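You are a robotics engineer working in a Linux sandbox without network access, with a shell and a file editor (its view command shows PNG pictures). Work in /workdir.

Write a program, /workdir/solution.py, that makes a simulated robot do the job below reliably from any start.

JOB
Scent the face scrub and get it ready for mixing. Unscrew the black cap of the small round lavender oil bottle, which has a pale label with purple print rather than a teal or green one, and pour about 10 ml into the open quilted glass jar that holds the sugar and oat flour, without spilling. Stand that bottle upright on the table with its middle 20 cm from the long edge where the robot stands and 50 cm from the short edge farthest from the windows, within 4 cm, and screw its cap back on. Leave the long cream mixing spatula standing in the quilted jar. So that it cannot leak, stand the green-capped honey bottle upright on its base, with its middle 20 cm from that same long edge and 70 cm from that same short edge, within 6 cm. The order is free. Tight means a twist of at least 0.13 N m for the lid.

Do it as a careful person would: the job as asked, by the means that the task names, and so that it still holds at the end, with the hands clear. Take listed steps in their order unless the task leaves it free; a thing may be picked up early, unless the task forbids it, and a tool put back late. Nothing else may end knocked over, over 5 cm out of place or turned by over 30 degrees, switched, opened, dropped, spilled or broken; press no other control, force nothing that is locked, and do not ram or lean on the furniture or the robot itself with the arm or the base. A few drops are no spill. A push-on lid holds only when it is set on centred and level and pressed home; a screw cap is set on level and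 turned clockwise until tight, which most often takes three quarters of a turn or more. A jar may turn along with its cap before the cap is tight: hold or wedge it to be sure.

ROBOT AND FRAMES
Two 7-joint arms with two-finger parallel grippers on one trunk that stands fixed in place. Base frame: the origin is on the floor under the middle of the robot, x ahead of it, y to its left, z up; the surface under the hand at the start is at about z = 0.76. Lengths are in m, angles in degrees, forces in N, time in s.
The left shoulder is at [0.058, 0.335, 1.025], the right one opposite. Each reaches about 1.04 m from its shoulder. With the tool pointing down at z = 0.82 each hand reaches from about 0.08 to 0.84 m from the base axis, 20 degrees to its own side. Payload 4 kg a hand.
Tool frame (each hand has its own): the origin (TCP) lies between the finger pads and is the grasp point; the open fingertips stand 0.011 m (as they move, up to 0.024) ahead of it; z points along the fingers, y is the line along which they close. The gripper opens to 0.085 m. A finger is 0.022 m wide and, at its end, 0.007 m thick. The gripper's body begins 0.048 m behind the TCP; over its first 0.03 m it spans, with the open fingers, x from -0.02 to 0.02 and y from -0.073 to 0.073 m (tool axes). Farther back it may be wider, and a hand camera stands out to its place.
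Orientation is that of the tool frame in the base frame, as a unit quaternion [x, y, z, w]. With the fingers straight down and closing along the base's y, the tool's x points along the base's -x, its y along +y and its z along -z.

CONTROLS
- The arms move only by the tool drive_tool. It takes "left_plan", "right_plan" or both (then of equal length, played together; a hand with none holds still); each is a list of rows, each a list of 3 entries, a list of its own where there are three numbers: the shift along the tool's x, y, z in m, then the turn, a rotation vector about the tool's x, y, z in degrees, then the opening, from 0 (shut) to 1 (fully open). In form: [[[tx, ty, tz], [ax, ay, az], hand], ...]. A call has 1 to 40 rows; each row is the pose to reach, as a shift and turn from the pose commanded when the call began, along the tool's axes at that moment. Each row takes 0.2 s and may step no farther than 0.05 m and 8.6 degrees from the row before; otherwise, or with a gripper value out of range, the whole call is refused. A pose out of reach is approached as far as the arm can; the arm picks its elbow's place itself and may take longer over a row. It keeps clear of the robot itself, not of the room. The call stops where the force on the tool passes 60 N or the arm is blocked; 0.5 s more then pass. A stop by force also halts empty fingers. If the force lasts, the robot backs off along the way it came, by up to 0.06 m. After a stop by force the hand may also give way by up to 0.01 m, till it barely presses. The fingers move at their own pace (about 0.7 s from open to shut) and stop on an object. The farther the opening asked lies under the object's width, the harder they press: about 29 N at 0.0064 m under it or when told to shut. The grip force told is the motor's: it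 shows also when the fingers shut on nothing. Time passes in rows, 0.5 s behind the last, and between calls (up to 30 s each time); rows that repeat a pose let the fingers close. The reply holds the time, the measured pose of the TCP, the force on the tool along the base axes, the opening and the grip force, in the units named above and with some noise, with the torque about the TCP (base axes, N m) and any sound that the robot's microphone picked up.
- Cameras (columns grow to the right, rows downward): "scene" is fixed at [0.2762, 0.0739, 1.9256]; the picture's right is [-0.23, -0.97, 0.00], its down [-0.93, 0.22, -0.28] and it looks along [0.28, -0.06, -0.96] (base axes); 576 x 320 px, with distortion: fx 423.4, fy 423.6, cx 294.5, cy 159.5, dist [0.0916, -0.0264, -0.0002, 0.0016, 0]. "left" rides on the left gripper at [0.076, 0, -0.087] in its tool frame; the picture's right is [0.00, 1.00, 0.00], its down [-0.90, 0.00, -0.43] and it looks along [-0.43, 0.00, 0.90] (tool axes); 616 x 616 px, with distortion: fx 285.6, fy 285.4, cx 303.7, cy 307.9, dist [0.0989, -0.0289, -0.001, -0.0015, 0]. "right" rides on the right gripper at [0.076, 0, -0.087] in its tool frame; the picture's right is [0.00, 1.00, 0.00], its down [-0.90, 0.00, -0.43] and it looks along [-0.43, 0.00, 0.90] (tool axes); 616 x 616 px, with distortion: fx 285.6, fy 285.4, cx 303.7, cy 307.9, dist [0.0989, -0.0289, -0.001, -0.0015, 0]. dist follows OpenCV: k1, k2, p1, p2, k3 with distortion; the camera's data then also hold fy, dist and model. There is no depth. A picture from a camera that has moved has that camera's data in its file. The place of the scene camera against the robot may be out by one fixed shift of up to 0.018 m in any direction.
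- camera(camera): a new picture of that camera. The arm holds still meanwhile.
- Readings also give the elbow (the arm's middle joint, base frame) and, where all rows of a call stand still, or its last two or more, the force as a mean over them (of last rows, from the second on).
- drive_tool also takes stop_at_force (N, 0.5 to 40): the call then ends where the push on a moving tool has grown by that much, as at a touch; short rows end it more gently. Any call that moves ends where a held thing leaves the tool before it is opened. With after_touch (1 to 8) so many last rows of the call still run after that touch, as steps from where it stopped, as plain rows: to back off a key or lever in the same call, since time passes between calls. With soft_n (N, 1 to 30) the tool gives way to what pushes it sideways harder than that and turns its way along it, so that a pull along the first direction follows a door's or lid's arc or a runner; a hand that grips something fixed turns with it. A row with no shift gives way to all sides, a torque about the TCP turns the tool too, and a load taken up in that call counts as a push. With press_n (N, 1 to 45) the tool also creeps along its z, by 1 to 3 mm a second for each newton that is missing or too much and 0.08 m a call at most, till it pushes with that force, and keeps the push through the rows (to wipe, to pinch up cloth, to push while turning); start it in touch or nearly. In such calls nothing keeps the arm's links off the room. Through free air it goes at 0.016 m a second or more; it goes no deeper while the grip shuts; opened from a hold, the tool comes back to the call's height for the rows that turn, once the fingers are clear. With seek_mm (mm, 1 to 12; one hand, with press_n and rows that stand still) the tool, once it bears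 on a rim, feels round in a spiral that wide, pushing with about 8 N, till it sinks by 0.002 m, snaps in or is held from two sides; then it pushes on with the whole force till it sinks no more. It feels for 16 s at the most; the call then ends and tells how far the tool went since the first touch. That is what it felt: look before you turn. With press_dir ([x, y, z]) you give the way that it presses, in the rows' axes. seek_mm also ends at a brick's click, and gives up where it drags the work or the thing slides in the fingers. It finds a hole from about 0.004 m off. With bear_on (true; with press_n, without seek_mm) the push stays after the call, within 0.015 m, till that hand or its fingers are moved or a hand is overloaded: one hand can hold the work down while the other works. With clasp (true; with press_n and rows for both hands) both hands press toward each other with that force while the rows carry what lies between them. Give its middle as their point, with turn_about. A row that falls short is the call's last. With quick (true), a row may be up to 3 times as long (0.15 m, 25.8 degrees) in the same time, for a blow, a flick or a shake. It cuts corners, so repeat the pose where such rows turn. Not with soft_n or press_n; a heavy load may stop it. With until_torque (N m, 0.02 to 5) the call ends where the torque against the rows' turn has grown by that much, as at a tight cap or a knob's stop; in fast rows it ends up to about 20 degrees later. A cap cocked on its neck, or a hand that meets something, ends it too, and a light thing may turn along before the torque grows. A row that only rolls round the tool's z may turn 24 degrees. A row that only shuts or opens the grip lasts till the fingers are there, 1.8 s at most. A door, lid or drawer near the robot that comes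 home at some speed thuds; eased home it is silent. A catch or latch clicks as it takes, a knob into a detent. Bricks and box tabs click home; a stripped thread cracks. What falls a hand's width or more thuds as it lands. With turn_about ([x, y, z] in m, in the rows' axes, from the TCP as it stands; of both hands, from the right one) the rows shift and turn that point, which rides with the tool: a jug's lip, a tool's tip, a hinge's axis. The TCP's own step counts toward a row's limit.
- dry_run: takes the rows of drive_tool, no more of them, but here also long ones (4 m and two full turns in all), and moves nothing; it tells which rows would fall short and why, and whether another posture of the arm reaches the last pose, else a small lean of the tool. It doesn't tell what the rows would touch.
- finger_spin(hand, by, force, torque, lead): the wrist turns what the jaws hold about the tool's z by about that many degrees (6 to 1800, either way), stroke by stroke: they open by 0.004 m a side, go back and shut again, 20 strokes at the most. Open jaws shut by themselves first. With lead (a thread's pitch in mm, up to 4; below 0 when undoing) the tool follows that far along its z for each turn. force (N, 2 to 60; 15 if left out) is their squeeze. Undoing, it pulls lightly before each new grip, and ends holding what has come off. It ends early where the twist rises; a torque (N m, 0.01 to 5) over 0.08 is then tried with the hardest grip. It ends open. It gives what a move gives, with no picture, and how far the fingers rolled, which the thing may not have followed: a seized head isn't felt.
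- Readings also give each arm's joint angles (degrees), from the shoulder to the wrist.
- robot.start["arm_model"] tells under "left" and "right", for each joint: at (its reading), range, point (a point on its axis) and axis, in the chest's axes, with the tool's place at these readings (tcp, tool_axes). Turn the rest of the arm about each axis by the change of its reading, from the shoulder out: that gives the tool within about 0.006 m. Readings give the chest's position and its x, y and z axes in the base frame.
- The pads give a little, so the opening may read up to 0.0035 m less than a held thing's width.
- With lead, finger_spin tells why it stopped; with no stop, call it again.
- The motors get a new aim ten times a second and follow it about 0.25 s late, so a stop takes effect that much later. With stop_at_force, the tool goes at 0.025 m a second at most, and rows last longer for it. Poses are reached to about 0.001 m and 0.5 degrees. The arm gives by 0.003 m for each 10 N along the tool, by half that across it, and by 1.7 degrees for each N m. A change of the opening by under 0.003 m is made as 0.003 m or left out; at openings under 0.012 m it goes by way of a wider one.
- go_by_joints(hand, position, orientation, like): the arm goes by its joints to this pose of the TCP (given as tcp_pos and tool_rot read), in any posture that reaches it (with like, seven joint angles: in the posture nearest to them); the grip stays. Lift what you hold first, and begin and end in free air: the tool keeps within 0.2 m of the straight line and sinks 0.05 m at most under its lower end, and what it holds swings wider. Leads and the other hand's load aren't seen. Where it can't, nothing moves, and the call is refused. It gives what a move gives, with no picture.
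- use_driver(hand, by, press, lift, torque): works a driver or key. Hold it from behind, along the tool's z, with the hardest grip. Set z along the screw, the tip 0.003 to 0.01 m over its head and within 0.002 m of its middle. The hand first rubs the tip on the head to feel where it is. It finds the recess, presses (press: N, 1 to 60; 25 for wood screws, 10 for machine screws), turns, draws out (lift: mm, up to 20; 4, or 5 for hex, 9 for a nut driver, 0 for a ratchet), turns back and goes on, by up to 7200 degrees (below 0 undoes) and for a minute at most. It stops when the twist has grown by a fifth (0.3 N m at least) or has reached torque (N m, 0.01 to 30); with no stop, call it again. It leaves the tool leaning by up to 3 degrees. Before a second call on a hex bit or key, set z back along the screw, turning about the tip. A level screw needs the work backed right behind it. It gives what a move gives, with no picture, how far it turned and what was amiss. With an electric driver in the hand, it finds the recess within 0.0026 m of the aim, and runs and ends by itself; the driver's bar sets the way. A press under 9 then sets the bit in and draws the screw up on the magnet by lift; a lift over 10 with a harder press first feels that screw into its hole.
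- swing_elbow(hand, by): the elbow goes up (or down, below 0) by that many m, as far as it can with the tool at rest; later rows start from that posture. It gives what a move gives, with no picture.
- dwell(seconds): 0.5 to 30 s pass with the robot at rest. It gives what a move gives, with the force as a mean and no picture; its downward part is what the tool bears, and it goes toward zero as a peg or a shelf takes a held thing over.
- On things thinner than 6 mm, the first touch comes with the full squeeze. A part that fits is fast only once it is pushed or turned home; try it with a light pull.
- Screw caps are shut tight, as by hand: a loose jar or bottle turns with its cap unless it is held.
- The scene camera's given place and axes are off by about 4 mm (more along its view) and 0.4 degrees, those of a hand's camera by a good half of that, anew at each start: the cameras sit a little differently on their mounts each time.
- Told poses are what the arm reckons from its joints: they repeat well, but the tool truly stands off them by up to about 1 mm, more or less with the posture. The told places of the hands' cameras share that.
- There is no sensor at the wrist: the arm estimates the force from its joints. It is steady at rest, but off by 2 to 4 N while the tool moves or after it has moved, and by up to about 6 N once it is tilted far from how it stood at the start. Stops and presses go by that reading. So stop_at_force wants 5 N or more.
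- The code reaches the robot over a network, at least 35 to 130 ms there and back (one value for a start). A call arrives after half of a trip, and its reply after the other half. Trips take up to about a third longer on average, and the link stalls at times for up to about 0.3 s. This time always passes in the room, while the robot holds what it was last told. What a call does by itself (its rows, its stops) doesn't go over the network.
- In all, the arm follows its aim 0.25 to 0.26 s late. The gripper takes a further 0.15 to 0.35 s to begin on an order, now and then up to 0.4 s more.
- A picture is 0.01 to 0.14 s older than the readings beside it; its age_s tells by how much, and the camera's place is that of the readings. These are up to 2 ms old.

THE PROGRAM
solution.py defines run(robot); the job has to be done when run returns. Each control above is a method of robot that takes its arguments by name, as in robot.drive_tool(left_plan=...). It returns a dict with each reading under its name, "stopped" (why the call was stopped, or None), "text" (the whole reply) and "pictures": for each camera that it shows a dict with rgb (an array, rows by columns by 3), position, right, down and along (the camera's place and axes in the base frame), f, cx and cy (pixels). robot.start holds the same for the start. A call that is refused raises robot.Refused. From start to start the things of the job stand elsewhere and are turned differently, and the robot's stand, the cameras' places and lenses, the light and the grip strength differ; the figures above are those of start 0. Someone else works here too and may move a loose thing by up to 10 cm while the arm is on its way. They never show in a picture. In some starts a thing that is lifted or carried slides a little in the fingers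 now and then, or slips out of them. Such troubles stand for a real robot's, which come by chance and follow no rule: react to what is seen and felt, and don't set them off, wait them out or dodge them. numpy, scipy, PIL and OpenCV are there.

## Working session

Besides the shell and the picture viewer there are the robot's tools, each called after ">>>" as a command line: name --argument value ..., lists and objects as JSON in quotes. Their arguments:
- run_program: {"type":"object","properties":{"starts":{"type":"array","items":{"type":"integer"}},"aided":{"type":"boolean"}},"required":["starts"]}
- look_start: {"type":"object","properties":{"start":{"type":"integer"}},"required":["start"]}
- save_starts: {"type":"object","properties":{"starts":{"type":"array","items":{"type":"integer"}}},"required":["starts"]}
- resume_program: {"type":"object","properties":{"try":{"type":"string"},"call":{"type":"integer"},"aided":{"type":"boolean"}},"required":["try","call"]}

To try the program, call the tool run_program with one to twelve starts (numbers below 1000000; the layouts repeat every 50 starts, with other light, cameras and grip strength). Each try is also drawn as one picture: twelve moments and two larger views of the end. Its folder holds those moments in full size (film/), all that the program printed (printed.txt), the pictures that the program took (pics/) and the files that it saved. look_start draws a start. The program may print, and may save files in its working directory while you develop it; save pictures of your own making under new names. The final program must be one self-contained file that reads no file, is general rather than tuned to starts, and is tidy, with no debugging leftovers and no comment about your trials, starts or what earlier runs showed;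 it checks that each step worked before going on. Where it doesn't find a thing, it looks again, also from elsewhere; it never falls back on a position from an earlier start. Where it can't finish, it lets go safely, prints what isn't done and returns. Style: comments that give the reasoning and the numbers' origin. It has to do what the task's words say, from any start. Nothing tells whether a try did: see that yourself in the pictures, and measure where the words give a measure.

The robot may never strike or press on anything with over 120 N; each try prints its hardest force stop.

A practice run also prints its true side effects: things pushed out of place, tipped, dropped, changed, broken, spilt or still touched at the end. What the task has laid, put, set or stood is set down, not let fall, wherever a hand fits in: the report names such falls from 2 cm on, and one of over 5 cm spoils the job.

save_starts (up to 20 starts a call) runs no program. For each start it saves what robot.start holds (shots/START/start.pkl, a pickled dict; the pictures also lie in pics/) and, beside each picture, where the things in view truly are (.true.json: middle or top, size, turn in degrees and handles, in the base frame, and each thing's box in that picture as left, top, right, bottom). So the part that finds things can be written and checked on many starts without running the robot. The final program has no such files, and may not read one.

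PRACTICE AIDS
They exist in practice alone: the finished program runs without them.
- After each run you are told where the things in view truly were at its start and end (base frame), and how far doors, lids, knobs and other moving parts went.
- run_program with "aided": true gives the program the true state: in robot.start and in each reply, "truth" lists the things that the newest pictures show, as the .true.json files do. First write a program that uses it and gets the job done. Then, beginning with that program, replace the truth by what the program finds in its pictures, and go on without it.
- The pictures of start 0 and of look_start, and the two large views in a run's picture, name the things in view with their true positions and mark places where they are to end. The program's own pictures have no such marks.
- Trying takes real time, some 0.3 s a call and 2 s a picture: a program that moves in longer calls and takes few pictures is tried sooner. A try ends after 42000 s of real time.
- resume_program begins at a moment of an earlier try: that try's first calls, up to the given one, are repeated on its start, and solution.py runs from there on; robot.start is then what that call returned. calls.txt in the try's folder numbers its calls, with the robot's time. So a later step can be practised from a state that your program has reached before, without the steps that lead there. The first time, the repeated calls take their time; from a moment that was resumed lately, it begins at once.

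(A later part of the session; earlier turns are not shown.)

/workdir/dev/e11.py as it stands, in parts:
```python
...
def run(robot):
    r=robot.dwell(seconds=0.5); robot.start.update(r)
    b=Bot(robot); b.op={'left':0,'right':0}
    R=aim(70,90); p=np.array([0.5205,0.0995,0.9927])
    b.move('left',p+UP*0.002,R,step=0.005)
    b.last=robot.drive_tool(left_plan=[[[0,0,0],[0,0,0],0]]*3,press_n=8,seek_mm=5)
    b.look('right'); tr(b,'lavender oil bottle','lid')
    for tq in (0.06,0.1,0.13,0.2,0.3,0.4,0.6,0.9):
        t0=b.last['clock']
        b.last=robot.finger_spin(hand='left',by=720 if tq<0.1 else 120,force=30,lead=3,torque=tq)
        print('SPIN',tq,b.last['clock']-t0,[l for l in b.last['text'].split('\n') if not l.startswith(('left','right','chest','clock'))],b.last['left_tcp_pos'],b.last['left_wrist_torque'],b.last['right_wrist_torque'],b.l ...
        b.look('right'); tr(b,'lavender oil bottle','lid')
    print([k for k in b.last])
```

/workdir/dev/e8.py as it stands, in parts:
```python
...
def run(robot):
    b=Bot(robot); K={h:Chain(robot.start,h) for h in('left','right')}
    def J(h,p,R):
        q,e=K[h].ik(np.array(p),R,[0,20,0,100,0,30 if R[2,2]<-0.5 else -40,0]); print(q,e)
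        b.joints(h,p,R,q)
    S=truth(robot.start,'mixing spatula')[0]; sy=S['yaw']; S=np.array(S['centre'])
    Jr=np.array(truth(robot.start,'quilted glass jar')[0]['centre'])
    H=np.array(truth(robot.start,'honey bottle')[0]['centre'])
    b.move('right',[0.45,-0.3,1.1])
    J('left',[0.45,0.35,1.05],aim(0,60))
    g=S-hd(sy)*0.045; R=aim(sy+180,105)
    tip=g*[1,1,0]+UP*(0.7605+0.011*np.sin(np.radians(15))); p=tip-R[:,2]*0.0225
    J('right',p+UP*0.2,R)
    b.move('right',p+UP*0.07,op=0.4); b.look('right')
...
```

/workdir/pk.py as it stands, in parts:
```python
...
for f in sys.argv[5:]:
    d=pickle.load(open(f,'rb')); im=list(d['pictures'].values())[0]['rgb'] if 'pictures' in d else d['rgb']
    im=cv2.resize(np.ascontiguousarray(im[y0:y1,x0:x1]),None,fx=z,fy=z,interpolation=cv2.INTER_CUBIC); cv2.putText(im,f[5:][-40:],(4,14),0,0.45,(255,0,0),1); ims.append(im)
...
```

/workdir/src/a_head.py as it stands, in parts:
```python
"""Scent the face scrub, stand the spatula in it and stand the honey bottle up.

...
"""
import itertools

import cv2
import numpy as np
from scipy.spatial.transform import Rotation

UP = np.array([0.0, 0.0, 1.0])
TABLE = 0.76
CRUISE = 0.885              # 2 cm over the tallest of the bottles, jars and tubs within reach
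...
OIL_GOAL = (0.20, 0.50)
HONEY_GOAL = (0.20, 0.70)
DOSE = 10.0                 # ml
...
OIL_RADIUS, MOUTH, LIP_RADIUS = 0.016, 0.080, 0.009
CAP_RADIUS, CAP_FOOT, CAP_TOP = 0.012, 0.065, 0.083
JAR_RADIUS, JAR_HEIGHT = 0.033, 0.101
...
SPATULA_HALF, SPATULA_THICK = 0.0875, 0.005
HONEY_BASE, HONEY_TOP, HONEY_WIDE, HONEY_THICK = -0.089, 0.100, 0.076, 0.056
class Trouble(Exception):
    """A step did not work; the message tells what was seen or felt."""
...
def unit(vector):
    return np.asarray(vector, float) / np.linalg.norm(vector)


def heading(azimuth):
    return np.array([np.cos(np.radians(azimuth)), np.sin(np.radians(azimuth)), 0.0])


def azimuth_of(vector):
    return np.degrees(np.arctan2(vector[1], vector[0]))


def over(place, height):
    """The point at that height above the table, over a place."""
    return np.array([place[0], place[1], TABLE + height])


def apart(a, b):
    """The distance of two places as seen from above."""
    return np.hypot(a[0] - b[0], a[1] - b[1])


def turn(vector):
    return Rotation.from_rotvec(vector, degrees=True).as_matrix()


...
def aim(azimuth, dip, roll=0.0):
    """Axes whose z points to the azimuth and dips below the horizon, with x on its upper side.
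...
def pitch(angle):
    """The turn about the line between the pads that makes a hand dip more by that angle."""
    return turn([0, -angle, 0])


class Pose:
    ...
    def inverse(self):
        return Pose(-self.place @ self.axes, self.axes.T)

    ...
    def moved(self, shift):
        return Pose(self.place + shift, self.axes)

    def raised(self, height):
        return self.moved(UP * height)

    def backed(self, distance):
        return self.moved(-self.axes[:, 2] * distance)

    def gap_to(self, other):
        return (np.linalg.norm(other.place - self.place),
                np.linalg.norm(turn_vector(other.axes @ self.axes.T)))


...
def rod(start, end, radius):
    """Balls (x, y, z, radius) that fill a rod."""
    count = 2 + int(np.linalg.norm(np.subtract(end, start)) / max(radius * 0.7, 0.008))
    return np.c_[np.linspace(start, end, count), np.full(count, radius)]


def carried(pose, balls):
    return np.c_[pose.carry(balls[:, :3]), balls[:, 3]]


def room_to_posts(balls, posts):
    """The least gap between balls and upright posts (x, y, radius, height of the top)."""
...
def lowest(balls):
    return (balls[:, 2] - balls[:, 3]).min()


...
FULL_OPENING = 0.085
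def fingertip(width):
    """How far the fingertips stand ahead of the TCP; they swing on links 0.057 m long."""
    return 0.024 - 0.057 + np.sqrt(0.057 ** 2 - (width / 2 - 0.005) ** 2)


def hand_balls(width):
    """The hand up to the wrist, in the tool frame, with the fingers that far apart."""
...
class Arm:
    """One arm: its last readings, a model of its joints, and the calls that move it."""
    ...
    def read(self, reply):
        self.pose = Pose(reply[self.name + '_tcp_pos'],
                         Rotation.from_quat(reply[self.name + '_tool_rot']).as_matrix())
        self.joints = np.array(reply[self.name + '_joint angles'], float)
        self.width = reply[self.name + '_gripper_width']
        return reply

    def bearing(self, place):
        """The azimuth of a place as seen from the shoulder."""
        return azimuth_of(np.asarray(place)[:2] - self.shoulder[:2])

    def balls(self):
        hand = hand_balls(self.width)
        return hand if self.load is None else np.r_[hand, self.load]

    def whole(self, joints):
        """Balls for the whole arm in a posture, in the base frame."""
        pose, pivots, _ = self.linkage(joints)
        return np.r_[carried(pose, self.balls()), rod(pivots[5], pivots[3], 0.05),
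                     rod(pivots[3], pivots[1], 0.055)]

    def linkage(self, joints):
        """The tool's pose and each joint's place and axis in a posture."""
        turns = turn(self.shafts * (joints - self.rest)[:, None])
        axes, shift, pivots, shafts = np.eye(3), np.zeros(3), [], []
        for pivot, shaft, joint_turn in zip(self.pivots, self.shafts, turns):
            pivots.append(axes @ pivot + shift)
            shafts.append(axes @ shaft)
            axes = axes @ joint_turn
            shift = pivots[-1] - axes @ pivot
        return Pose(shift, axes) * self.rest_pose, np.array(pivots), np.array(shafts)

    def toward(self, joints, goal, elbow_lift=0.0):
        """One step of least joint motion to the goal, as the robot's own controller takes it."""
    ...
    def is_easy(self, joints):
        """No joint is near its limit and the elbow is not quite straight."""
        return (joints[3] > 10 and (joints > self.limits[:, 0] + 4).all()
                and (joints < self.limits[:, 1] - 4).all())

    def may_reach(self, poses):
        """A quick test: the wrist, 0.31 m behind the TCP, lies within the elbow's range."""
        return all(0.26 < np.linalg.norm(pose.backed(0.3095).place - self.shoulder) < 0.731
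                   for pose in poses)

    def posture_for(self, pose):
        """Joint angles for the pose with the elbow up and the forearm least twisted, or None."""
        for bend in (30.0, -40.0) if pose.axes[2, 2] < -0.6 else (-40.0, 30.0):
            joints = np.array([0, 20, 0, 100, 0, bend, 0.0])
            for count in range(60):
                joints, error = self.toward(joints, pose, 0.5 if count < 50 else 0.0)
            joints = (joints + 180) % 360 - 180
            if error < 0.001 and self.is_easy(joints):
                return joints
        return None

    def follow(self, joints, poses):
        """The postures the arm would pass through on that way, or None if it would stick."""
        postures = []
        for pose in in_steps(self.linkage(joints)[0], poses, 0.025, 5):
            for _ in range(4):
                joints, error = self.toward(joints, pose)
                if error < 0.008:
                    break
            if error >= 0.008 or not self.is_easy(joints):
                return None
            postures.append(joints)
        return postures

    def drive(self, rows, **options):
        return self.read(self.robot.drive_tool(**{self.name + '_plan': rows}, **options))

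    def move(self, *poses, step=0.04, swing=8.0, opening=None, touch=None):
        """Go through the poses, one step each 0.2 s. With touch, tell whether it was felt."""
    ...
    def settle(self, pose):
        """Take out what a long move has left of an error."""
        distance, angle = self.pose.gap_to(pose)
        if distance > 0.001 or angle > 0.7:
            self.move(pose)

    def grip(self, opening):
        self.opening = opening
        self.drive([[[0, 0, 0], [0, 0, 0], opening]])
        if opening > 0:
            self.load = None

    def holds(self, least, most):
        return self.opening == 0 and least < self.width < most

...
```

```bash
cd /workdir/src && python - <<'E'
s=open('a_head.py').read()
old=s[s.index("    def posture_for(self, pose):"):s.index("    def follow(self")]
new='''    def postures_for(self, pose):
        """Joint angles for the pose: elbow up first, then swung to either side."""
        bends = (30.0, -40.0) if pose.axes[2, 2] < -0.6 else (-40.0, 30.0)
        for swing, bend in itertools.product((0, 40, -40), bends):
            joints = np.array([0, 20, 0, 100, 0, bend, 0.0])
            for count in range(50):
                joints, error = self.toward(joints, pose, 0.5 if count < 40 else 0.0)
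                joints[2] += swing * (count == 40)
            joints = (joints + 180) % 360 - 180
            if error < 0.001 and self.is_easy(joints):
                yield joints

'''
s=s.replace(old,new)
old=s[s.index("    def whole(self, joints):"):s.index("    def linkage(self")]
new='''    def whole(self, joints, shape):
        """Balls in the base frame for the arm in a posture, with a hand of that shape."""
        pose, pivots, _ = self.linkage(joints)
        return np.r_[carried(pose, shape), rod(pivots[5], pivots[3], 0.05),
                     rod(pivots[3], pivots[1], 0.055)]

'''
s=s.replace(old,new).replace("    def balls(self):\n","    def shape(self):\n")
s=s.replace("import itertools\n","import itertools\nfrom collections import namedtuple\nfrom types import SimpleNamespace\n")
s=s.replace("from scipy.spatial.transform","from scipy.spatial.distance import cdist\nfrom scipy.spatial.transform")
open('a_head.py','w').write(s)
E
cat > c_move.py <<'E'


# ---------------------------------------------------------------------------- planning

# A stretch of a plan: the poses, the balls of hand and load, the things that may be touched,
# the height under which nothing may go, and the least gap to everything else.
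Leg = namedtuple('Leg', 'poses shape touches floor margin', defaults=((), -np.inf, 0.012))


class Workspace:
    """Both arms and what stands around them. Finds ways that the joints allow and that are clear."""

    def __init__(self, robot):
        self.robot = robot
        self.left, self.right = Arm(robot, 'left'), Arm(robot, 'right')
        self.posts = {'trunk': [(0.0, 0.0, 0.17, 1.0)]}

    def other(self, arm):
        return self.left if arm is self.right else self.right

    def is_clear(self, arm, postures, leg):
        posts = [post for name, group in self.posts.items() if name not in leg.touches
                 for post in group]
        other = self.other(arm)
        rival = other.whole(other.joints, other.shape())
        for joints in postures:
            balls = arm.whole(joints, leg.shape)
            if lowest(balls) < leg.floor or room_to_posts(balls, posts) < leg.margin:
                return False
            if 'arm' not in leg.touches and (cdist(balls[:, :3], rival[:, :3])
                                             - balls[:, 3:] - rival[:, 3]).min() < 0.02:
                return False
        return True

    def works(self, arm, joints, legs):
        """Whether the arm can go through the legs from that posture without touching anything."""
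        for leg in legs:
            postures = arm.follow(joints, leg.poses)
            if postures is None or not self.is_clear(arm, postures, leg):
                return False
            joints = postures[-1]
        return True

    @staticmethod
    def cruising(pose, shape, extra=0.0):
        """The pose, raised if need be so that the hand and its load clear everything."""
        return pose.raised(max(0.0, CRUISE + 0.002 + extra - lowest(carried(pose, shape))))

    @staticmethod
    def gate(arm, pose):
        """A pose high above, in easy reach, for a change of posture that may sink by 0.05 m."""
        high = pose.raised(max(0.0, 1.04 - pose.place[2]))
        poses = [high.moved(-heading(arm.bearing(pose.place)) * pull)
                 for pull in (0.0, 0.06, 0.12, 0.18, -0.06)]
        return next((pose for pose in poses if arm.may_reach([pose, pose.raised(0.03)])), high)

    def way_to(self, arm, legs, near=False):
        """How to get to the start of the legs so that they work: a list of moves, or None."""
        goal, shape, touches = legs[0].poses[0], arm.shape(), legs[0].touches
        if near or apart(arm.pose.place, goal.place) < 0.03:
            if self.works(arm, arm.joints, [legs[0]._replace(poses=[goal], shape=shape)] + legs):
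                return [(goal, None)]
        for extra in (0.0, 0.04, 0.09):
            rise, arrive = (self.cruising(pose, shape, extra) for pose in (arm.pose, goal))
            across = [Leg([rise], shape, tuple(self.posts) + ('arm',)),
                      Leg([arrive], shape, (), CRUISE - 0.015), Leg([goal], shape, touches)]
            if self.works(arm, arm.joints, across + legs):
                return [(rise, None), (arrive, None), (goal, None)]
        if arm.load is not None:
            return None
        leave = [self.cruising(arm.pose, shape), self.gate(arm, arm.pose)]
        enter = [self.gate(arm, goal), self.cruising(goal, shape), goal]
        before = (arm.follow(arm.joints, leave) or [arm.joints])[-1]
        for joints in arm.postures_for(enter[0]):
            if (self.works(arm, joints, [Leg(enter, shape, touches)] + legs)
                    and self.is_clear(arm, np.linspace(before, joints, 20), Leg([], shape, (), CRUISE))):
                return ([(pose, None) for pose in leave] + [(enter[0], joints)]
                        + [(pose, None) for pose in enter[1:]])
        return None

    @staticmethod
    def travel(arm, way, opening=None):
        for by_joints, moves in itertools.groupby(way, lambda move: move[1] is not None):
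            moves = list(moves)
            if by_joints:
                arm.go_by_joints(*moves[0])
            else:
                arm.move(*[pose for pose, _ in moves], opening=opening)

    def choose(self, plans, near=False):
        """The first of the plans that works, with the way to its start, or None."""
        for plan in plans:
            if plan.arm.may_reach([pose for leg in plan.legs for pose in leg.poses]):
                plan.way = self.way_to(plan.arm, plan.legs, near)
                if plan.way:
                    return plan
        return None

    def go(self, arm, *poses):
        """Take the hand to the first of the poses that it can get to."""
        plan = self.choose(SimpleNamespace(arm=arm, legs=[Leg([pose], arm.shape())]) for pose in poses)
        if plan is None:
            raise Trouble(f'the {arm.name} hand has no clear way to {poses[0].place.round(2)}')
        self.travel(arm, plan.way)

    def park(self, arm):
        """High up on its own side, where the hand is out of the other's way and of all things."""
        self.go(arm, *[Pose([x, arm.side * 0.42, 1.1], aim(azimuth, dip))
                       for x, dip, azimuth in itertools.product((0.42, 0.5), (70, 90), (0, 60, -60))])
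E
cat > d_job.py <<'E'


# ----------------------------------------------------------------------------- the job

GRIP_HEIGHT, GRIP_DEPTH = 0.016, 0.005      # the holder's TCP: over the base, short of the axis
CAP_GRIP = 0.086                            # TCP over the base: the tips just pass the cap's foot
OIL_BALLS = np.r_[rod([0.012, 0, 0], [0.045, 0, 0], OIL_RADIUS + 0.001),
                  rod([0.06, 0, 0], [0.072, 0, 0], 0.011)]
SPATULA_BALLS = rod([-SPATULA_HALF, 0, 0], [SPATULA_HALF, 0, 0], 0.004)
HONEY_BALLS = np.r_[rod([-0.065, -0.011, 0], [0.015, -0.011, 0], HONEY_THICK / 2),
                    rod([-0.065, 0.011, 0], [0.015, 0.011, 0], HONEY_THICK / 2),
                    rod([0.045, 0, 0], [0.085, 0, 0], 0.02)]

# Places from which the hands' cameras cover the table: (side, TCP, azimuth, dip).
OUTLOOKS = ((-1, (0.42, -0.30, 1.10), 0, 70), (-1, (0.52, -0.14, 1.08), 0, 42),
            (1, (0.40, 0.45, 1.10), 0, 95), (1, (0.46, 0.30, 1.06), 0, 48))
MORE_OUTLOOKS = ((-1, (0.60, -0.10, 1.04), 10, 60), (1, (0.45, 0.15, 1.08), -10, 75),
                 (-1, (0.55, -0.40, 1.04), 0, 55), (1, (0.55, 0.40, 1.04), -10, 65),
                 (-1, (0.40, -0.10, 1.08), 0, 90), (1, (0.38, 0.55, 1.18), 0, 100))


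def with_load(width, grasp, balls):
    """The shape of a hand that holds a thing; grasp is the tool's pose in the thing's frame."""
    return np.r_[hand_balls(width), carried(grasp.inverse(), balls)]


def azimuth_of_pose(pose):
    """The azimuth that aim() takes for these axes."""
    return azimuth_of(pose.axes[:, 1]) + 90


class Job(Workspace):
    def __init__(self, robot):
        super().__init__(robot)
        self.known = {}

    # ------------------------------------------------------------------------ looking

    def look(self, arm):
        return View(self.robot.camera(camera=arm.name)['pictures'][arm.name], arm)

    def note(self, name, pose):
        """Keep where a thing is, and the posts that the arms have to go around."""
        self.known[name] = pose
        if name == 'jar':
            self.posts[name] = [(*pose.place[:2], JAR_RADIUS, TABLE + JAR_HEIGHT)]
        elif name in ('honey', 'oil'):
            balls = carried(pose, HONEY_BALLS if name == 'honey' else OIL_BALLS)
            self.posts[name] = [(x, y, radius, z + radius) for x, y, z, radius in balls]

    def outlook(self, side, place, azimuth, dip):
        arm = self.left if side > 0 else self.right
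        self.go(arm, Pose(place, aim(azimuth, dip)))
        return self.look(arm)

    def survey(self):
        views = [self.outlook(*outlook) for outlook in OUTLOOKS]
        for outlook in MORE_OUTLOOKS + (None,):
            for name, find in FINDERS.items():
                pose = None if name in self.known else find(views)
                if pose is not None:
                    self.note(name, pose)
            if len(self.known) == len(FINDERS) or outlook is None:
                break
            views.append(self.outlook(*outlook))
            self.park(self.left if outlook[0] > 0 else self.right)
        self.posts['bottles'] = find_other_bottles(views, self.known.get('oil'))

    def search(self, name):
        """Look for a thing from one outlook after the other, the nearest to its last place first."""
        last = self.known.pop(name, None)
        arms = [arm for arm in (self.left, self.right) if arm.load is None]
        outlooks = [outlook for outlook in OUTLOOKS + MORE_OUTLOOKS
                    if outlook[0] in [arm.side for arm in arms]]
        if last is not None:
            outlooks.sort(key=lambda outlook: apart(last.place - heading(0) * 0.22, outlook[1]))
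        views = []
        for arm in arms:
            self.park(arm)
        for outlook in outlooks:
            views.append(self.outlook(*outlook))
            self.park(self.left if outlook[0] > 0 else self.right)
            pose = FINDERS[name](views[-2:]) if len(views) > 1 else None
            if pose is not None:
                self.note(name, pose)
                return pose
        raise Trouble(f'the {name} was seen from none of {len(views)} places')

    def place_of(self, name):
        return self.known[name] if name in self.known else self.search(name)

    def goal(self, distances):
        """The point on the table at these distances from its near and its left edge."""
        return self.place_of('corner').carry([distances[0], -distances[1], 0.0])

    # ------------------------------------------------------------- taking and putting down

    def hover_over(self, name, make_plans):
        """Bring a hand over a thing and look again, until the thing is where the plan expects it."""
        for _ in range(6):
            pose = self.place_of(name)
            plan = self.choose(make_plans(pose))
            if plan is None:
                raise Trouble(f'no hand can take the {name} at {pose.place.round(2)}')
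            self.travel(plan.arm, plan.way, plan.opening)
            seen = FINDERS[name]([self.look(plan.arm)], pose)
            if seen is None:
                self.search(name)
                continue
            self.note(name, seen)
            distance, angle = seen.gap_to(pose)
            same = self.choose((fresh for fresh in make_plans(seen) if fresh.key == plan.key), near=True)
            if distance < 0.008 and angle < 6 and same is not None and len(same.way) == 1:
                plan.arm.move(same.way[0][0])
                return same
        raise Trouble(f'the {name} was somewhere else at each look')

    def take(self, name, plan, least, most):
        """Go down from the hover and grip. The opening tells whether the thing is in the fingers."""
        arm, hover = plan.arm, plan.legs[0].poses[0]
        if name == 'spatula':
            # It is so thin that the tips must all but touch the table: feel for the table, then
            # rise by the 0.001 m that the tips advance as they shut and 0.001 m more.
            arm.move(plan.grasp.raised(0.008), step=0.01, touch=8)
            felt = arm.move(plan.grasp.raised(-0.006), step=0.0015, touch=6)
            blocked = not felt or arm.pose.place[2] > plan.grasp.place[2] + 0.004
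            arm.move(arm.pose.raised(0.002))
        else:
            blocked = arm.move(plan.grasp, step=0.01, touch=8)
        self.look(arm)
        if not blocked:
            arm.grip(0)
        if blocked or not arm.holds(least, most):
            width = arm.width
            arm.grip(plan.opening)
            arm.move(hover, step=0.015)
            raise Trouble(f'the hand met something on its way down to the {name}' if blocked
                          else f'the fingers shut to {width:.3f} m, which is not the {name}')
        arm.load = plan.load
        plan.limits = (least, most)
        self.posts.pop(name, None)

    def carry(self, name, plan, poses, **pace):
        """Carry a thing through the poses, feeling after each that it is still there."""
        arm = plan.arm
        for pose in poses:
            arm.move(pose, **pace)
            self.look(arm)
            if not arm.holds(*plan.limits):
                arm.grip(plan.opening)
                self.known[name] = pose * plan.hold.inverse()
                self.search(name)
                raise Trouble(f'the {name} slipped out of the fingers')

    @staticmethod
    def set_down(plan):
        """Lower what is held until it bears, however far it has slid, then let go and leave."""
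        arm = plan.arm
        if not arm.move(plan.down.raised(-0.02), step=0.002, touch=6):
            print('No support was felt; the hand is lower than the thing needs, so it lets go.')
        arm.grip(plan.opening)
        sunk = arm.pose.place - plan.down.place
        arm.move(*[pose.moved(sunk) for pose in plan.leave], step=0.015)

    # ------------------------------------------------------------------------- the oil

    def oil_plans(self, arm, bottle, targets):
        """Take the bottle by its cap and carry it upright to one of the target poses.

        The hand leans back toward its shoulder as far as its reach asks. It leans about the
        line between the pads, so that they still lie flat on the cap.
        """
        for lean, skew, target in itertools.product((0, 7, 14, 21, 28), (0, 20, -20, 40, -40), targets):
            start = Pose(bottle.place, aim(arm.bearing(bottle.place) + skew, 0))
            hold = Pose([CAP_GRIP - 0.014, 0, 0], pitch(90 - lean)).backed(0.014)
            grasp, end, shape = start * hold, target * hold, with_load(0.024, hold, OIL_BALLS)
            path = [self.cruising(grasp, shape), self.cruising(end, shape), end]
            legs = [Leg([grasp.backed(0.065), grasp], hand_balls(0.047), ('oil',), margin=0.003),
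                    Leg(path[:1], shape, ('oil',), margin=0.003), Leg(path[1:], shape, ('oil',))]
            yield SimpleNamespace(arm=arm, key=(lean, skew), opening=0.55, hold=hold, grasp=grasp,
                                  load=carried(hold.inverse(), OIL_BALLS), path=path, legs=legs)

    def stand_oil(self, plan, place):
        """Stand the bottle that hangs by its cap at that place."""
        arm = plan.arm
        plan.down = Pose(place, aim(azimuth_of_pose(arm.pose), 0)) * plan.hold
        plan.leave = [plan.down.backed(0.065)]
        way = self.way_to(arm, [Leg([plan.down.raised(0.02), plan.down], arm.shape())])
        if way is None:
            raise Trouble('there is no clear way to the place for the oil bottle')
        self.carry('oil', plan, [pose for pose, _ in way[-2:]], step=0.025)
        self.set_down(plan)
        self.note('oil', Pose(place, aim(0, 0)))

    def move_oil(self, place):
        """Stand the capped bottle at that place."""
        arm = self.left if self.place_of('oil').place[1] > -0.05 else self.right
        target = Pose(place + UP * 0.02, aim(arm.bearing(place), 0))
        plan = self.hover_over('oil', lambda bottle: self.oil_plans(arm, bottle, [target]))
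        self.take('oil', plan, 0.02, 0.027)
        self.carry('oil', plan, plan.path[:2], step=0.025)
        self.stand_oil(plan, place)

    def meeting(self, holder):
        """The upright bottle's pose where the hands meet, high enough for the holder's wrist.

        The holder points across the robot's front, since its arm could not fold enough for a
        level hand that points straight ahead so near the body.
        """
        for height in (0.125, 0.15, 0.175):
            bottle = Pose(over((0.52, -holder.side * 0.08), height), aim(-holder.side * 70, 0))
            tool = bottle * Pose([GRIP_HEIGHT, 0, -GRIP_DEPTH], np.eye(3))
            posts = [post for name in ('jar', 'honey') for post in self.posts.get(name, [])]
            if all(room_to_posts(carried(pose, hand_balls(0.07)), posts) > 0.02
                   for pose in (tool, tool.backed(0.12))):
                break
        return bottle, tool

    def open_oil(self, holder):
        """Pass the bottle to the holder and unscrew the cap, which stays in the other hand."""
        capper = self.other(holder)
        bottle, tool = self.meeting(holder)
        standoff = tool.backed(0.10)
        wait = standoff.moved([0, holder.side * 0.2, 0.08])
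        self.park(capper)
        plan = self.choose([SimpleNamespace(
            arm=holder, legs=[Leg([wait, standoff, tool], hand_balls(0.07), ('arm', 'oil'))])])
        if plan is None:
            raise Trouble('the holding hand has no way to the meeting place')
        self.travel(holder, plan.way, 0.82)
        # The two pairs of pads stand crosswise, so each centres the bottle for the other.
        crosswise = Pose(bottle.place, aim(holder.side * 20, 0))
        plan = self.hover_over('oil', lambda pose: self.oil_plans(capper, pose, [crosswise]))
        self.take('oil', plan, 0.02, 0.027)
        self.carry('oil', plan, plan.path, step=0.025)
        capper.settle(plan.path[-1])
        holder.move(standoff)
        self.look(holder)
        holder.move(tool, step=0.02)
        holder.settle(tool)
        holder.grip(0)
        if not holder.holds(0.028, 0.034):
            holder.grip(0.82)
            holder.move(standoff)
            raise Trouble('the holding hand did not get the bottle')
        holder.load = carried(tool.inverse() * bottle, OIL_BALLS)
        upright = crosswise * Pose([CAP_GRIP, 0, 0], pitch(90))
        capper.grip(0.55)
        capper.move(upright.raised(0.04))
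        self.look(holder)
        self.look(capper)
        capper.move(upright, step=0.015)
        capper.grip(0)
        self.look(holder)
        # The thread's pitch is 0.003 m, and the cap comes off after three quarters of a turn.
        reply = capper.read(self.robot.finger_spin(hand=capper.name, by=-720, force=30, lead=-3))
        if 'come off' not in reply['text']:
            raise Trouble('the cap did not come off')
        capper.load = rod([0, 0, 0.012], [0, 0, 0.014], CAP_RADIUS)
        off = capper.pose
        capper.move(off.raised(0.04), step=0.015)
        self.look(holder)
        self.look(capper)
        capper.move(Pose(off.place + UP * 0.06, upright.axes))
        capper.move(capper.pose.moved([0, capper.side * 0.28, 0.03]))
        return SimpleNamespace(holder=holder, capper=capper, bottle=bottle, plan=plan,
                               upright=Pose([*off.place[:2], upright.place[2]], upright.axes),
                               held=tool.inverse() * bottle)

    def inspect_oil(self, pair):
        """Measure how the open bottle sits in the holder and how much oil it holds.

        The hand dips, so that its camera sees the bottle against the bare table.
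        """
        holder, views = pair.holder, []
        for azimuth, dip in ((85, 30), (75, 20)):
            pose = Pose(pair.bottle.place + [-0.03, holder.side * 0.08, 0.03], aim(-holder.side * azimuth, dip))
            holder.move(pose, swing=6)
            self.robot.dwell(seconds=1.0)
            views.append(self.look(holder))
        pair.held = fit_held_bottle(views, pair.held)
        holder.load = carried(pair.held, OIL_BALLS)
        return oil_volume(views, pair.held)

    def pour_plans(self, pair, jar, tilt):
        """The holder points at the jar and rolls about its own axis, which costs no reach."""
        holder = pair.holder
        shape = np.r_[hand_balls(0.031), carried(pair.held, OIL_BALLS)]
        for skew, dip, side in itertools.product((0, 20, -20, 40, -40), (12, 20), (-1, 1)):
            azimuth = holder.bearing(jar.place) + skew
            poses = {angle: pouring_pose(jar.place, azimuth, dip, side * holder.side, angle, pair.held)
                     for angle in np.r_[np.arange(44.0, tilt - 0.5, 2.0), tilt]}
            hover = poses[44.0].raised(0.035)
            stage = self.cruising(Pose(hover.backed(0.08).place, aim(azimuth, dip)), shape)
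            legs = [Leg([stage, hover], shape), Leg(list(poses.values()), shape, ('jar',))]
            yield SimpleNamespace(arm=holder, key=(skew, dip, side), legs=legs, stage=stage,
                                  hover=hover, poses=poses)

    def pour(self, pair, tilt):
        holder = pair.holder
        plan = self.choose(self.pour_plans(pair, self.known['jar'], tilt))
        if plan is None:
            raise Trouble('the holding hand cannot reach the jar')
        self.travel(holder, plan.way)
        seen = find_jar([self.look(holder)], self.known['jar'])
        holder.move(plan.hover, swing=6)
        seen = find_jar([self.look(holder)], self.known['jar'])
        poses = list(plan.poses.values())
        holder.move(poses[0], step=0.015)
        self.look(holder)
        # 2 degrees a row: brisk enough that the oil leaves the lip instead of running down the neck.
        holder.move(*poses)
        self.robot.dwell(seconds=2.5)
        self.look(holder)
        holder.move(*poses[-3::-2], plan.hover, plan.stage)
        self.look(holder)

    def return_holder(self, pair):
        holder = pair.holder
        self.go(holder, Pose(pair.bottle.place + [-0.03, holder.side * 0.08, 0.05], aim(-holder.side * 75, 20)))

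    def close_oil(self, pair):
        holder, capper = pair.holder, pair.capper
        tool = pair.bottle * pair.held.inverse()
        holder.move(tool, swing=6)
        holder.settle(tool)
        on_rim = pair.upright.raised(MOUTH - CAP_FOOT)
        capper.move(on_rim.raised(0.04))
        self.look(holder)
        self.look(capper)
        capper.move(on_rim.raised(0.005), step=0.015)
        self.look(holder)
        reply = capper.drive([[[0, 0, 0], [0, 0, 0], 0]] * 3, press_n=8, seek_mm=6)
        print('seek', capper.pose.place - pair.upright.place, reply['stopped'])
        self.look(holder)
        reply = capper.read(self.robot.finger_spin(hand=capper.name, by=720, force=30, lead=3, torque=0.3))
        print('spin', reply['fingers rolled'], reply['text'][-60:])
        self.look(holder)
        plan = pair.plan
        plan.hold = Pose([CAP_GRIP, 0, 0], pitch(90))
        capper.move(Pose(capper.pose.place, pair.upright.axes), opening=0.55)
        capper.grip(0)
        capper.load = carried(plan.hold.inverse(), OIL_BALLS)
        holder.grip(0.82)
        holder.move(holder.pose.backed(0.10))
        self.look(holder)
        holder.move(holder.pose.moved([0, holder.side * 0.12, 0.06]))
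        self.stand_oil(plan, self.goal(OIL_GOAL))
        self.look(capper)

    def do_oil(self):
        jar = self.place_of('jar')
        holder = self.right
        pair = self.open_oil(holder)
        before = self.inspect_oil(pair)
        self.pour(pair, tilt_to_keep(before - DOSE))
        self.return_holder(pair)
        after = self.inspect_oil(pair)
        self.close_oil(pair)

    # --------------------------------------------------------------------- the spatula

    @staticmethod
    def spatula_hold(along, extra, roll=0.0):
        """The tool's pose on the spatula: the lowest corner of the shut tips is level with its underside."""
        axes = pitch(extra) @ turn([roll, 0, 0])
        tip = axes[:, 2] * fingertip(0.013)
        corner = 0.011 * abs(axes[2, 0]) + 0.0135 * abs(axes[2, 1])
        return Pose([along, 0, SPATULA_THICK / 2 - corner] - tip, axes)

    def spatula_plans(self, spatula):
        """Pinch the handle, pitch the hand up so that the blade hangs, and lower it into the jar.

        The hand dips past the vertical at the grasp by as much as it dips under the horizontal
        at the jar. If no hand can do that, the spatula is first laid down in easier reach.
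        """
        jar = self.place_of('jar')
        arms = sorted((self.right, self.left), key=lambda arm: apart(arm.shoulder, spatula.place))
        for roll, arm, extra, skew in itertools.product((0, 6, -6, 12, -12), arms, (15, 8, 25, 35),
                                                        (0, 20, -20)):
            hold = self.spatula_hold(0.045, extra, roll)
            grasp, shape = spatula * hold, with_load(0.013, hold, SPATULA_BALLS)
            hold = self.spatula_hold(0.045, extra)      # lifted, it lies flat on the pads
            azimuth = arm.bearing(jar.place) + skew
            down = Pose(over(jar.place, SPATULA_HALF + 0.008), aim(azimuth, 0)) * hold
            top = down.raised(JAR_HEIGHT + 0.012)
            swing_at = over(arm.shoulder + heading(arm.bearing(jar.place)) * 0.5, 0.24)
            swing_out = over(arm.shoulder + heading(arm.bearing(jar.place)) * 0.62, 0.27)
            path = [self.cruising(grasp, shape),
                    Pose(swing_at, aim(arm.bearing(jar.place), 90 + extra)),
                    Pose(swing_out, aim(arm.bearing(jar.place), extra)), top]
            leave = [down.backed(0.06), down.backed(0.09).raised(0.05)]
            legs = [Leg([grasp.backed(0.075), grasp], hand_balls(0.034), margin=0.004),
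                    Leg(path[:1], shape, margin=0.004), Leg(path[1:], shape, margin=0.008),
                    Leg([down], hand_balls(0.013)), Leg(leave, hand_balls(0.034), margin=0.008)]
            yield SimpleNamespace(arm=arm, key=(arm.name, roll, extra, skew), opening=0.4, hold=hold,
                                  grasp=grasp, load=carried(hold.inverse(), SPATULA_BALLS), path=path,
                                  down=down, leave=leave, legs=legs, final=True)
        for roll, arm, extra, along in itertools.product((0, 7, -7, 14, -14), arms,
                                                         (0, -15, 15, -30, 30, -42), (0.0, 0.045, -0.035)):
            hold = self.spatula_hold(along, extra, roll)
            grasp, shape = spatula * hold, with_load(0.013, hold, SPATULA_BALLS)
            for place in ((0.16, 0.85), (0.16, 1.05)):
                target = Pose(self.goal(place) + UP * SPATULA_THICK / 2, aim(azimuth_of_pose(spatula), 90))
                down = target * hold
                path = [self.cruising(grasp, shape), self.cruising(down, shape), down.raised(0.015)]
                legs = [Leg([grasp.backed(0.075), grasp], hand_balls(0.034), margin=0.004),
                        Leg(path[:1], shape, margin=0.004), Leg(path[1:] + [down], shape, margin=0.04)]
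                yield SimpleNamespace(arm=arm, key=(arm.name, roll, extra, along, place), opening=0.4,
                                      hold=hold, grasp=grasp, load=carried(hold.inverse(), SPATULA_BALLS),
                                      path=path, down=down, leave=[down.backed(0.075)], legs=legs,
                                      final=False, target=target)

    def do_spatula(self):
        for _ in range(2):
            for arm in (self.left, self.right):
                self.park(arm)
            plan = self.hover_over('spatula', self.spatula_plans)
            self.take('spatula', plan, 0.006, 0.02)
            self.carry('spatula', plan, plan.path, step=0.03, swing=7)
            self.set_down(plan)
            self.look(plan.arm)
            if plan.final:
                self.posts['spatula'] = [(*self.known['jar'].place[:2], 0.06, TABLE + 0.19)]
                return
            self.note('spatula', plan.target)

    # ----------------------------------------------------------------------- the honey

    def honey_plans(self, honey, stand=True):
        """Grip the lying bottle across its width, bring it low over the table and pitch it up.

        To end above the table, the hand must dip past the vertical at the grasp, which needs
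        more reach than a far bottle allows. That one is first laid down at the goal.
        """
        goal = self.goal(HONEY_GOAL)
        for final, margin in itertools.product((True, False) if stand else (False,), (0.012, 0.003)):
            extras = (20, 12) if final else (0, -8, -15, -22, -30, 15)
            for along, extra, skew, arm in itertools.product((0.0, 0.015), extras, (55, 40, 70, -55),
                                                             (self.right, self.left)):
                hold = Pose([along, 0, -0.005], pitch(extra))
                grasp, shape = honey * hold, with_load(0.074, hold, HONEY_BALLS)
                azimuth = arm.bearing(goal) - arm.side * skew
                lying = Pose(over(goal, HONEY_THICK / 2), aim(azimuth, 90))
                # While it is pitched up, its lower edge stays 0.02 m over the table.
                rising = [Pose(over(goal, 0.02 - HONEY_BASE * np.cos(np.radians(dip))
                                    + HONEY_THICK / 2 * np.sin(np.radians(dip))), aim(azimuth, dip)) * hold
                          for dip in (60, 30, 0)]
                down = rising[-1].raised(-0.02) if final else lying * hold
                leave = [down.backed(0.06), down.backed(0.07).raised(0.04)]
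                lifted = grasp.raised(0.03)
                for aside in (0.0, 0.04, -0.04):
                    path = [lifted, lifted.moved(honey.axes[:, 1] * aside), (lying * hold).raised(0.03)]
                    path += rising if final else []
                    legs = [Leg([grasp.backed(0.085), grasp], hand_balls(FULL_OPENING), ('honey',), margin=margin),
                            Leg(path + [down], shape, ('honey',), margin=margin),
                            Leg(leave, hand_balls(FULL_OPENING), ('honey',))]
                    if not final:
                        again = lying * Pose([0, 0, -0.005], pitch(20))
                        legs.append(Leg([again.backed(0.085), again], hand_balls(FULL_OPENING), ('honey',)))
                    yield SimpleNamespace(arm=arm, key=(arm.name, along, extra, skew, aside), opening=1.0,
                                          hold=hold, grasp=grasp, load=carried(hold.inverse(), HONEY_BALLS),
                                          path=path, down=down, leave=leave, legs=legs, final=final,
                                          target=down * hold.inverse())

    def shift_honey(self, stand):
        for arm in (self.left, self.right):
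            self.park(arm)
        plan = self.hover_over('honey', lambda honey: self.honey_plans(honey, stand))
        self.take('honey', plan, 0.06, 0.08)
        self.carry('honey', plan, plan.path, step=0.025, swing=6)
        self.set_down(plan)
        self.note('honey', plan.target)
        self.look(plan.arm)
        return plan.final

    def do_honey(self):
        if not self.shift_honey(True):
            self.shift_honey(True)


def pouring_pose(jar, azimuth, dip, side, tilt, held):
    """The holder's pose for that tilt of the bottle, with the lip as low over the jar as it goes."""
    roll = np.degrees(np.arccos(np.cos(np.radians(tilt)) / np.cos(np.radians(dip))))
    axes = aim(azimuth, dip, side * roll)
    axis = axes[:, 0]
    lip = axis * MOUTH + unit(axis * axis[2] - UP) * LIP_RADIUS
    # The stream flies on a little, so the lip stays 0.003 m short of the jar's middle.
    bottle = Pose(over(jar, JAR_HEIGHT) - unit(axis * [1, 1, 0]) * 0.003 - lip, axes)
    tool = bottle * held.inverse()
    balls = np.r_[carried(tool, hand_balls(0.031)), carried(bottle, OIL_BALLS)]
    rim = np.array([over(jar + heading(angle) * (JAR_RADIUS - 0.003), JAR_HEIGHT)
                    for angle in range(0, 360, 10)])
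    reach = (balls[:, 3:] + 0.007) ** 2 - cdist(balls[:, :2], rim[:, :2]) ** 2
    rise = np.where(reach > 0, np.sqrt(np.abs(reach)) + rim[:, 2] - balls[:, 2:3], 0.0)
    return tool.raised(max(rise.max(), 0.008))


def run(robot):
    job = Job(robot)
    job.survey()
    job.do_oil()
    if apart(job.known['jar'].place, job.known['honey'].place) < 0.18:
        job.shift_honey(False)
    job.do_spatula()
    job.do_honey()
    for arm in (job.left, job.right):
        job.park(arm)
    for outlook in OUTLOOKS:
        job.outlook(*outlook)
E
cat > z_dev.py <<'E'


# ======================= development wrapper (never part of the final program)
import pickle, sys, time, traceback
TRUTH = {}
class DevRobot:
    def __init__(self, robot):
        self._r, self.start, self.Refused, self.n, self.k, self.last = robot, robot.start, robot.Refused, 0, 0, dict(robot.start)
        self._truth(robot.start)
    def _truth(self, reply):
        t = reply.get('truth', [])
        if isinstance(t, dict): t = t.get('things', t)
        for x in t:
            name = x['name']
            if name == 'lid':
                name = 'lid%d' % round(x['centre'][1] * 20)
            TRUTH[name] = x
    def __getattr__(self, name):
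        def call(**kw):
            f = sys._getframe(1); st = []
            while f and f.f_code.co_name not in ('run', '_run'):
                if f.f_code.co_name not in ('drive', 'look', '<listcomp>', '<genexpr>', '<lambda>'): st.append(f.f_code.co_name)
                f = f.f_back
            reply = getattr(self._r, name)(**kw); self.n += 1
            self._truth(reply)
            if name == 'camera':
                self.k += 1; c = kw['camera']; pic = dict(reply['pictures'][c])
                pic['rgb'] = cv2.imencode('.png', np.ascontiguousarray(pic['rgb']))[1]
                tag = '%03d_%s_%s' % (self.k, st[0] if st else 'x', c[0])
                pickle.dump({'pic': pic, 'camera': c, 'stack': st, 'truth': reply.get('truth'), 'all': dict(TRUTH), 'call': self.n,
                             'read': {k: v for k, v in self.last.items() if k not in ('pictures', 'text', 'truth')}}, open(tag + '.pkl', 'wb'))
                mine = [(x['name'][:8], x['centre'], x['yaw'], x['tilt']) for x in reply.get('truth') or [] if x['centre'][2] > 0.845 or x['name'][:5] in ('laven', 'mixin', 'quilt')]
                print('#%d pic %s' % (self.n, tag), mine if VERBOSE else '')
            else:
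                self.last.update(reply)
                h = kw.get('hand') or ('left' if 'left_plan' in kw else 'right')
                extra = [l for l in reply['text'].split('\n') if not l.startswith(('left_', 'right_', 'chest', 'clock', 'left joints', 'right joints'))]
                print('#%d t%.0f %s %s %s p%s w%.4f F%s q%s %s' % (self.n, reply['clock'], name[:5], h[0], '<'.join(st[:4]), np.round(reply[h + '_tcp_pos'], 4).tolist(), reply[h + '_gripper_width'],
                      reply[h + '_ft_force'], np.round(reply[h + '_joint angles']).astype(int).tolist(), ' | '.join(extra)[:260]))
            return reply
        return call
VERBOSE = True
_run = run
def run(robot):
    try:
        _run(DevRobot(robot))
    except Exception:
        traceback.print_exc(file=sys.stdout)
E
cat > b_stub.py <<'E'


class View:
    def __init__(self, picture, arm): pass
def _t(name): return TRUTH.get(name)
def find_corner(views, near=None):
    if 'corner' not in TRUTH:
        TRUTH['corner'] = np.array(_t('honey bottle')['centre']) - [0.766 - 0.35, -0.009 - 0.65, 0.028]
    return Pose(TRUTH['corner'], np.eye(3))
def find_jar(views, near=None):
    t = _t('quilted glass jar'); return t and Pose(over(t['centre'], 0), aim(0, 0))
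def find_oil(views, near=None):
    t = _t('lavender oil bottle'); return t and Pose(over(t['centre'], 0), aim(0, 0))
def find_spatula(views, near=None):
    t = _t('mixing spatula'); return t and Pose(over(t['centre'], 0.0025), aim(t['yaw'] + 180, 90))
def find_honey(views, near=None):
    t = _t('honey bottle'); return t and Pose(over(t['centre'], 0.028), aim(t['yaw'] + 90, 90))
def find_other_bottles(views, oil):
    c = TRUTH['corner'] - [0.35, 0.65, 0]
    return [(c[0] + 0.75, c[1] + 0.335, 0.016, 0.843), (c[0] + 0.71, c[1] + 0.195, 0.022, 0.865)]
def fit_held_bottle(views, held): return held
def oil_volume(views, held): return 27.0
def tilt_to_keep(v): return 83.0
FINDERS = {'corner': find_corner, 'jar': find_jar, 'oil': find_oil, 'spatula': find_spatula, 'honey': find_honey}
E
cat > ../dev/fake.py <<'E'
"""kinematic stand-in for the robot: checks plans offline with true places"""
import pickle,json,sys,time,io,contextlib
import numpy as np
def load(parts):
    g={}; exec(compile(''.join(open('/workdir/src/'+p).read() for p in parts),'sol','exec'),g); return g
class Fake:
    class Refused(Exception): pass
    def __init__(s,g,n,edit=None):
        s.g=g; s.start=pickle.load(open(f'/workdir/shots/{n}/start.pkl','rb')); s.A={h:g['Arm'](s,h) for h in('left','right')}
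        s.q={h:s.A[h].joints for h in s.A}; s.w={h:0.085 for h in s.A}; s.t=0; s.nj=0; s.T=T={}
        for c in('scene','left','right'):
            for t in json.load(open(f'/workdir/shots/{n}/pics/000_{c}.true.json'))['things']: T.setdefault(t['name'],t)
        if 'lavender oil bottle' not in T: T['lavender oil bottle']={'centre':list(np.array(T['honey bottle']['centre'])+[0.019,0.274,0.012])}
        if edit: edit(T)
        g['TRUTH']=T
    def reply(s,stopped=None):
        r={'stopped':stopped,'text':'come off, rose to the torque','fingers rolled':270,'clock':s.t}
        for h,a in s.A.items():
            P=a.linkage(s.q[h])[0]; r[h+'_tcp_pos']=P.place; r[h+'_tool_rot']=s.g['Rotation'].from_matrix(P.axes).as_quat(); r[h+'_joint angles']=s.q[h]; r[h+'_gripper_width']=s.w[h]
        return r
    def drive_tool(s,left_plan=None,right_plan=None,stop_at_force=None,**kw):
        h='left' if left_plan else 'right'; rows=left_plan or right_plan; a=s.A[h]; g=s.g; P=a.linkage(s.q[h])[0]; last=g['Pose']([0,0,0],np.eye(3)); assert len(rows)<=40
        f=sys._getframe(); names=[]; loc={}
        while f: names.append(f.f_code.co_name); loc.setdefault(f.f_code.co_name,f.f_locals); f=f.f_back
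        if 'seek_mm' in kw: rows=[[[0,0,0.016],[0,0,0],0]]
        stop=None
        if stop_at_force==6: rows=rows[:-10] if 'set_down' in names else rows[:-3]; stop='touch'
        for sh,rv,op in rows:
            row=g['Pose'](sh,g['turn'](rv)); d,an=last.gap_to(row); assert d<=0.05 and an<=8.6,(d,an); last=row
            for _ in range(4): s.q[h]=np.clip(a.toward(s.q[h],P*row)[0],a.limits[:,0],a.limits[:,1])
            if op>0: s.w[h]=op*0.085
            elif 'take' in names: s.w[h]={'oil':0.0236,'spatula':0.013,'honey':0.073}[loc['take']['name']]
            elif s.w[h]>0.06 and ('open_oil' in names): s.w[h]=0.031
            elif 0.04<s.w[h]<0.05: s.w[h]=0.0236
        s.t+=0.5+0.2*len(rows)
        if 'set_down' in names and stop:
            p=loc['set_down']['plan']
            if hasattr(p,'target'):
                nm='honey bottle' if p.opening==1 else 'mixing spatula'; az=g['azimuth_of_pose'](p.target)
                s.T[nm]={'centre':p.target.place,'yaw':az-90 if p.opening==1 else az-180}
            elif p.opening==0.55: s.T['lavender oil bottle']={'centre':p.down.place}
            s.keys=getattr(s,'keys',[])+[p.key]
        return s.reply(stop)
    def go_by_joints(s,hand,like,**kw): s.q[hand]=np.array(like); s.t+=8; s.nj+=1; return s.reply()
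    def finger_spin(s,**kw): s.t+=30; return s.reply()
    def dwell(s,seconds): s.t+=seconds; return s.reply()
    def camera(s,camera): return {'pictures':{camera:None}}
if __name__=='__main__':
    import traceback
    for n in map(int,sys.argv[1:]):
        g=load(['a_head.py','b_stub.py','c_move.py','d_job.py']); r=Fake(g,n); t=time.time()
        try:
            with contextlib.redirect_stdout(io.StringIO()) as o: g['run'](r)
            res='ok '+' '.join(l for l in o.getvalue().split('\n') if l and not l.startswith(('seek','spin')))
        except Exception as e: res=repr(e)+' '+'<'.join(f.name+':'+str(f.lineno) for f in traceback.extract_tb(e.__traceback__)[::-1])
        print(n,'t%.0f joints%d cpu%.1f'%(r.t,r.nj,time.time()-t),getattr(r,'keys',None),res,flush=True)
E
cd /workdir; python dev/fake.py 0 1 2 3 4 5 6 7 8 9
```

```text
0 t288 joints4 cpu7.7 [(14, 0), ('right', 0, 0, 0.0, (0.16, 1.05)), ('right', -6, 25, 20), ('right', 0.0, -15, 55, 0.0), ('left', 0.0, 20, -55, 0.0)] ok 
1 t265 joints2 cpu1.2 [(14, 0), ('left', 0.0, -8, 55, 0.0), ('right', 0, 15, 0), ('right', 0.0, 20, 55, 0.0)] ok 
2 t13 joints0 cpu0.1 None Trouble('the left hand ended 0.177 m and 92 degrees off its aim (no stop was told)') move:298<travel:438<go:454<outlook:512<survey:516<run:960<<module>:53
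3 t271 joints5 cpu1.3 [(0, 0), ('right', 0, 15, 0), ('right', 0.0, -8, 55, 0.0), ('right', 0.0, 20, 55, 0.0)] ok 
4 t263 joints4 cpu1.2 [(0, 0), ('right', 0, 15, 0), ('right', 0.0, -8, 55, 0.0), ('right', 0.0, 20, 55, 0.0)] ok 
5 t17 joints1 cpu0.1 None Trouble('the left hand ended 0.005 m and 107 degrees off its aim (no stop was told)') move:298<travel:438<go:454<outlook:512<survey:516<run:960<<module>:53
6 t265 joints4 cpu1.3 [(0, 0), ('right', 0, 15, 0), ('right', 0.0, -8, 55, 0.0), ('right', 0.0, 20, 55, 0.0)] ok 
7 t255 joints3 cpu0.9 [(0, 0), ('right', 0.0, 0, 55, 0.0), ('right', 0, 15, 0), ('right', 0.0, 20, 55, 0.0)] ok 
8 t270 joints3 cpu1.4 [(14, 0), ('right', 0, 15, 0), ('left', 0.0, -8, 55, 0.0), ('right', 0.0, 20, 55, 0.0)] ok 
9 t290 joints5 cpu54.7 [(0, 0), ('right', 0, 0, 0.0, (0.16, 1.05)), ('left', 0, 15, 0), ('left', 0.0, -8, -55, 0.0), ('left', 0.0, 0, -55, 0.0)] ok 
```

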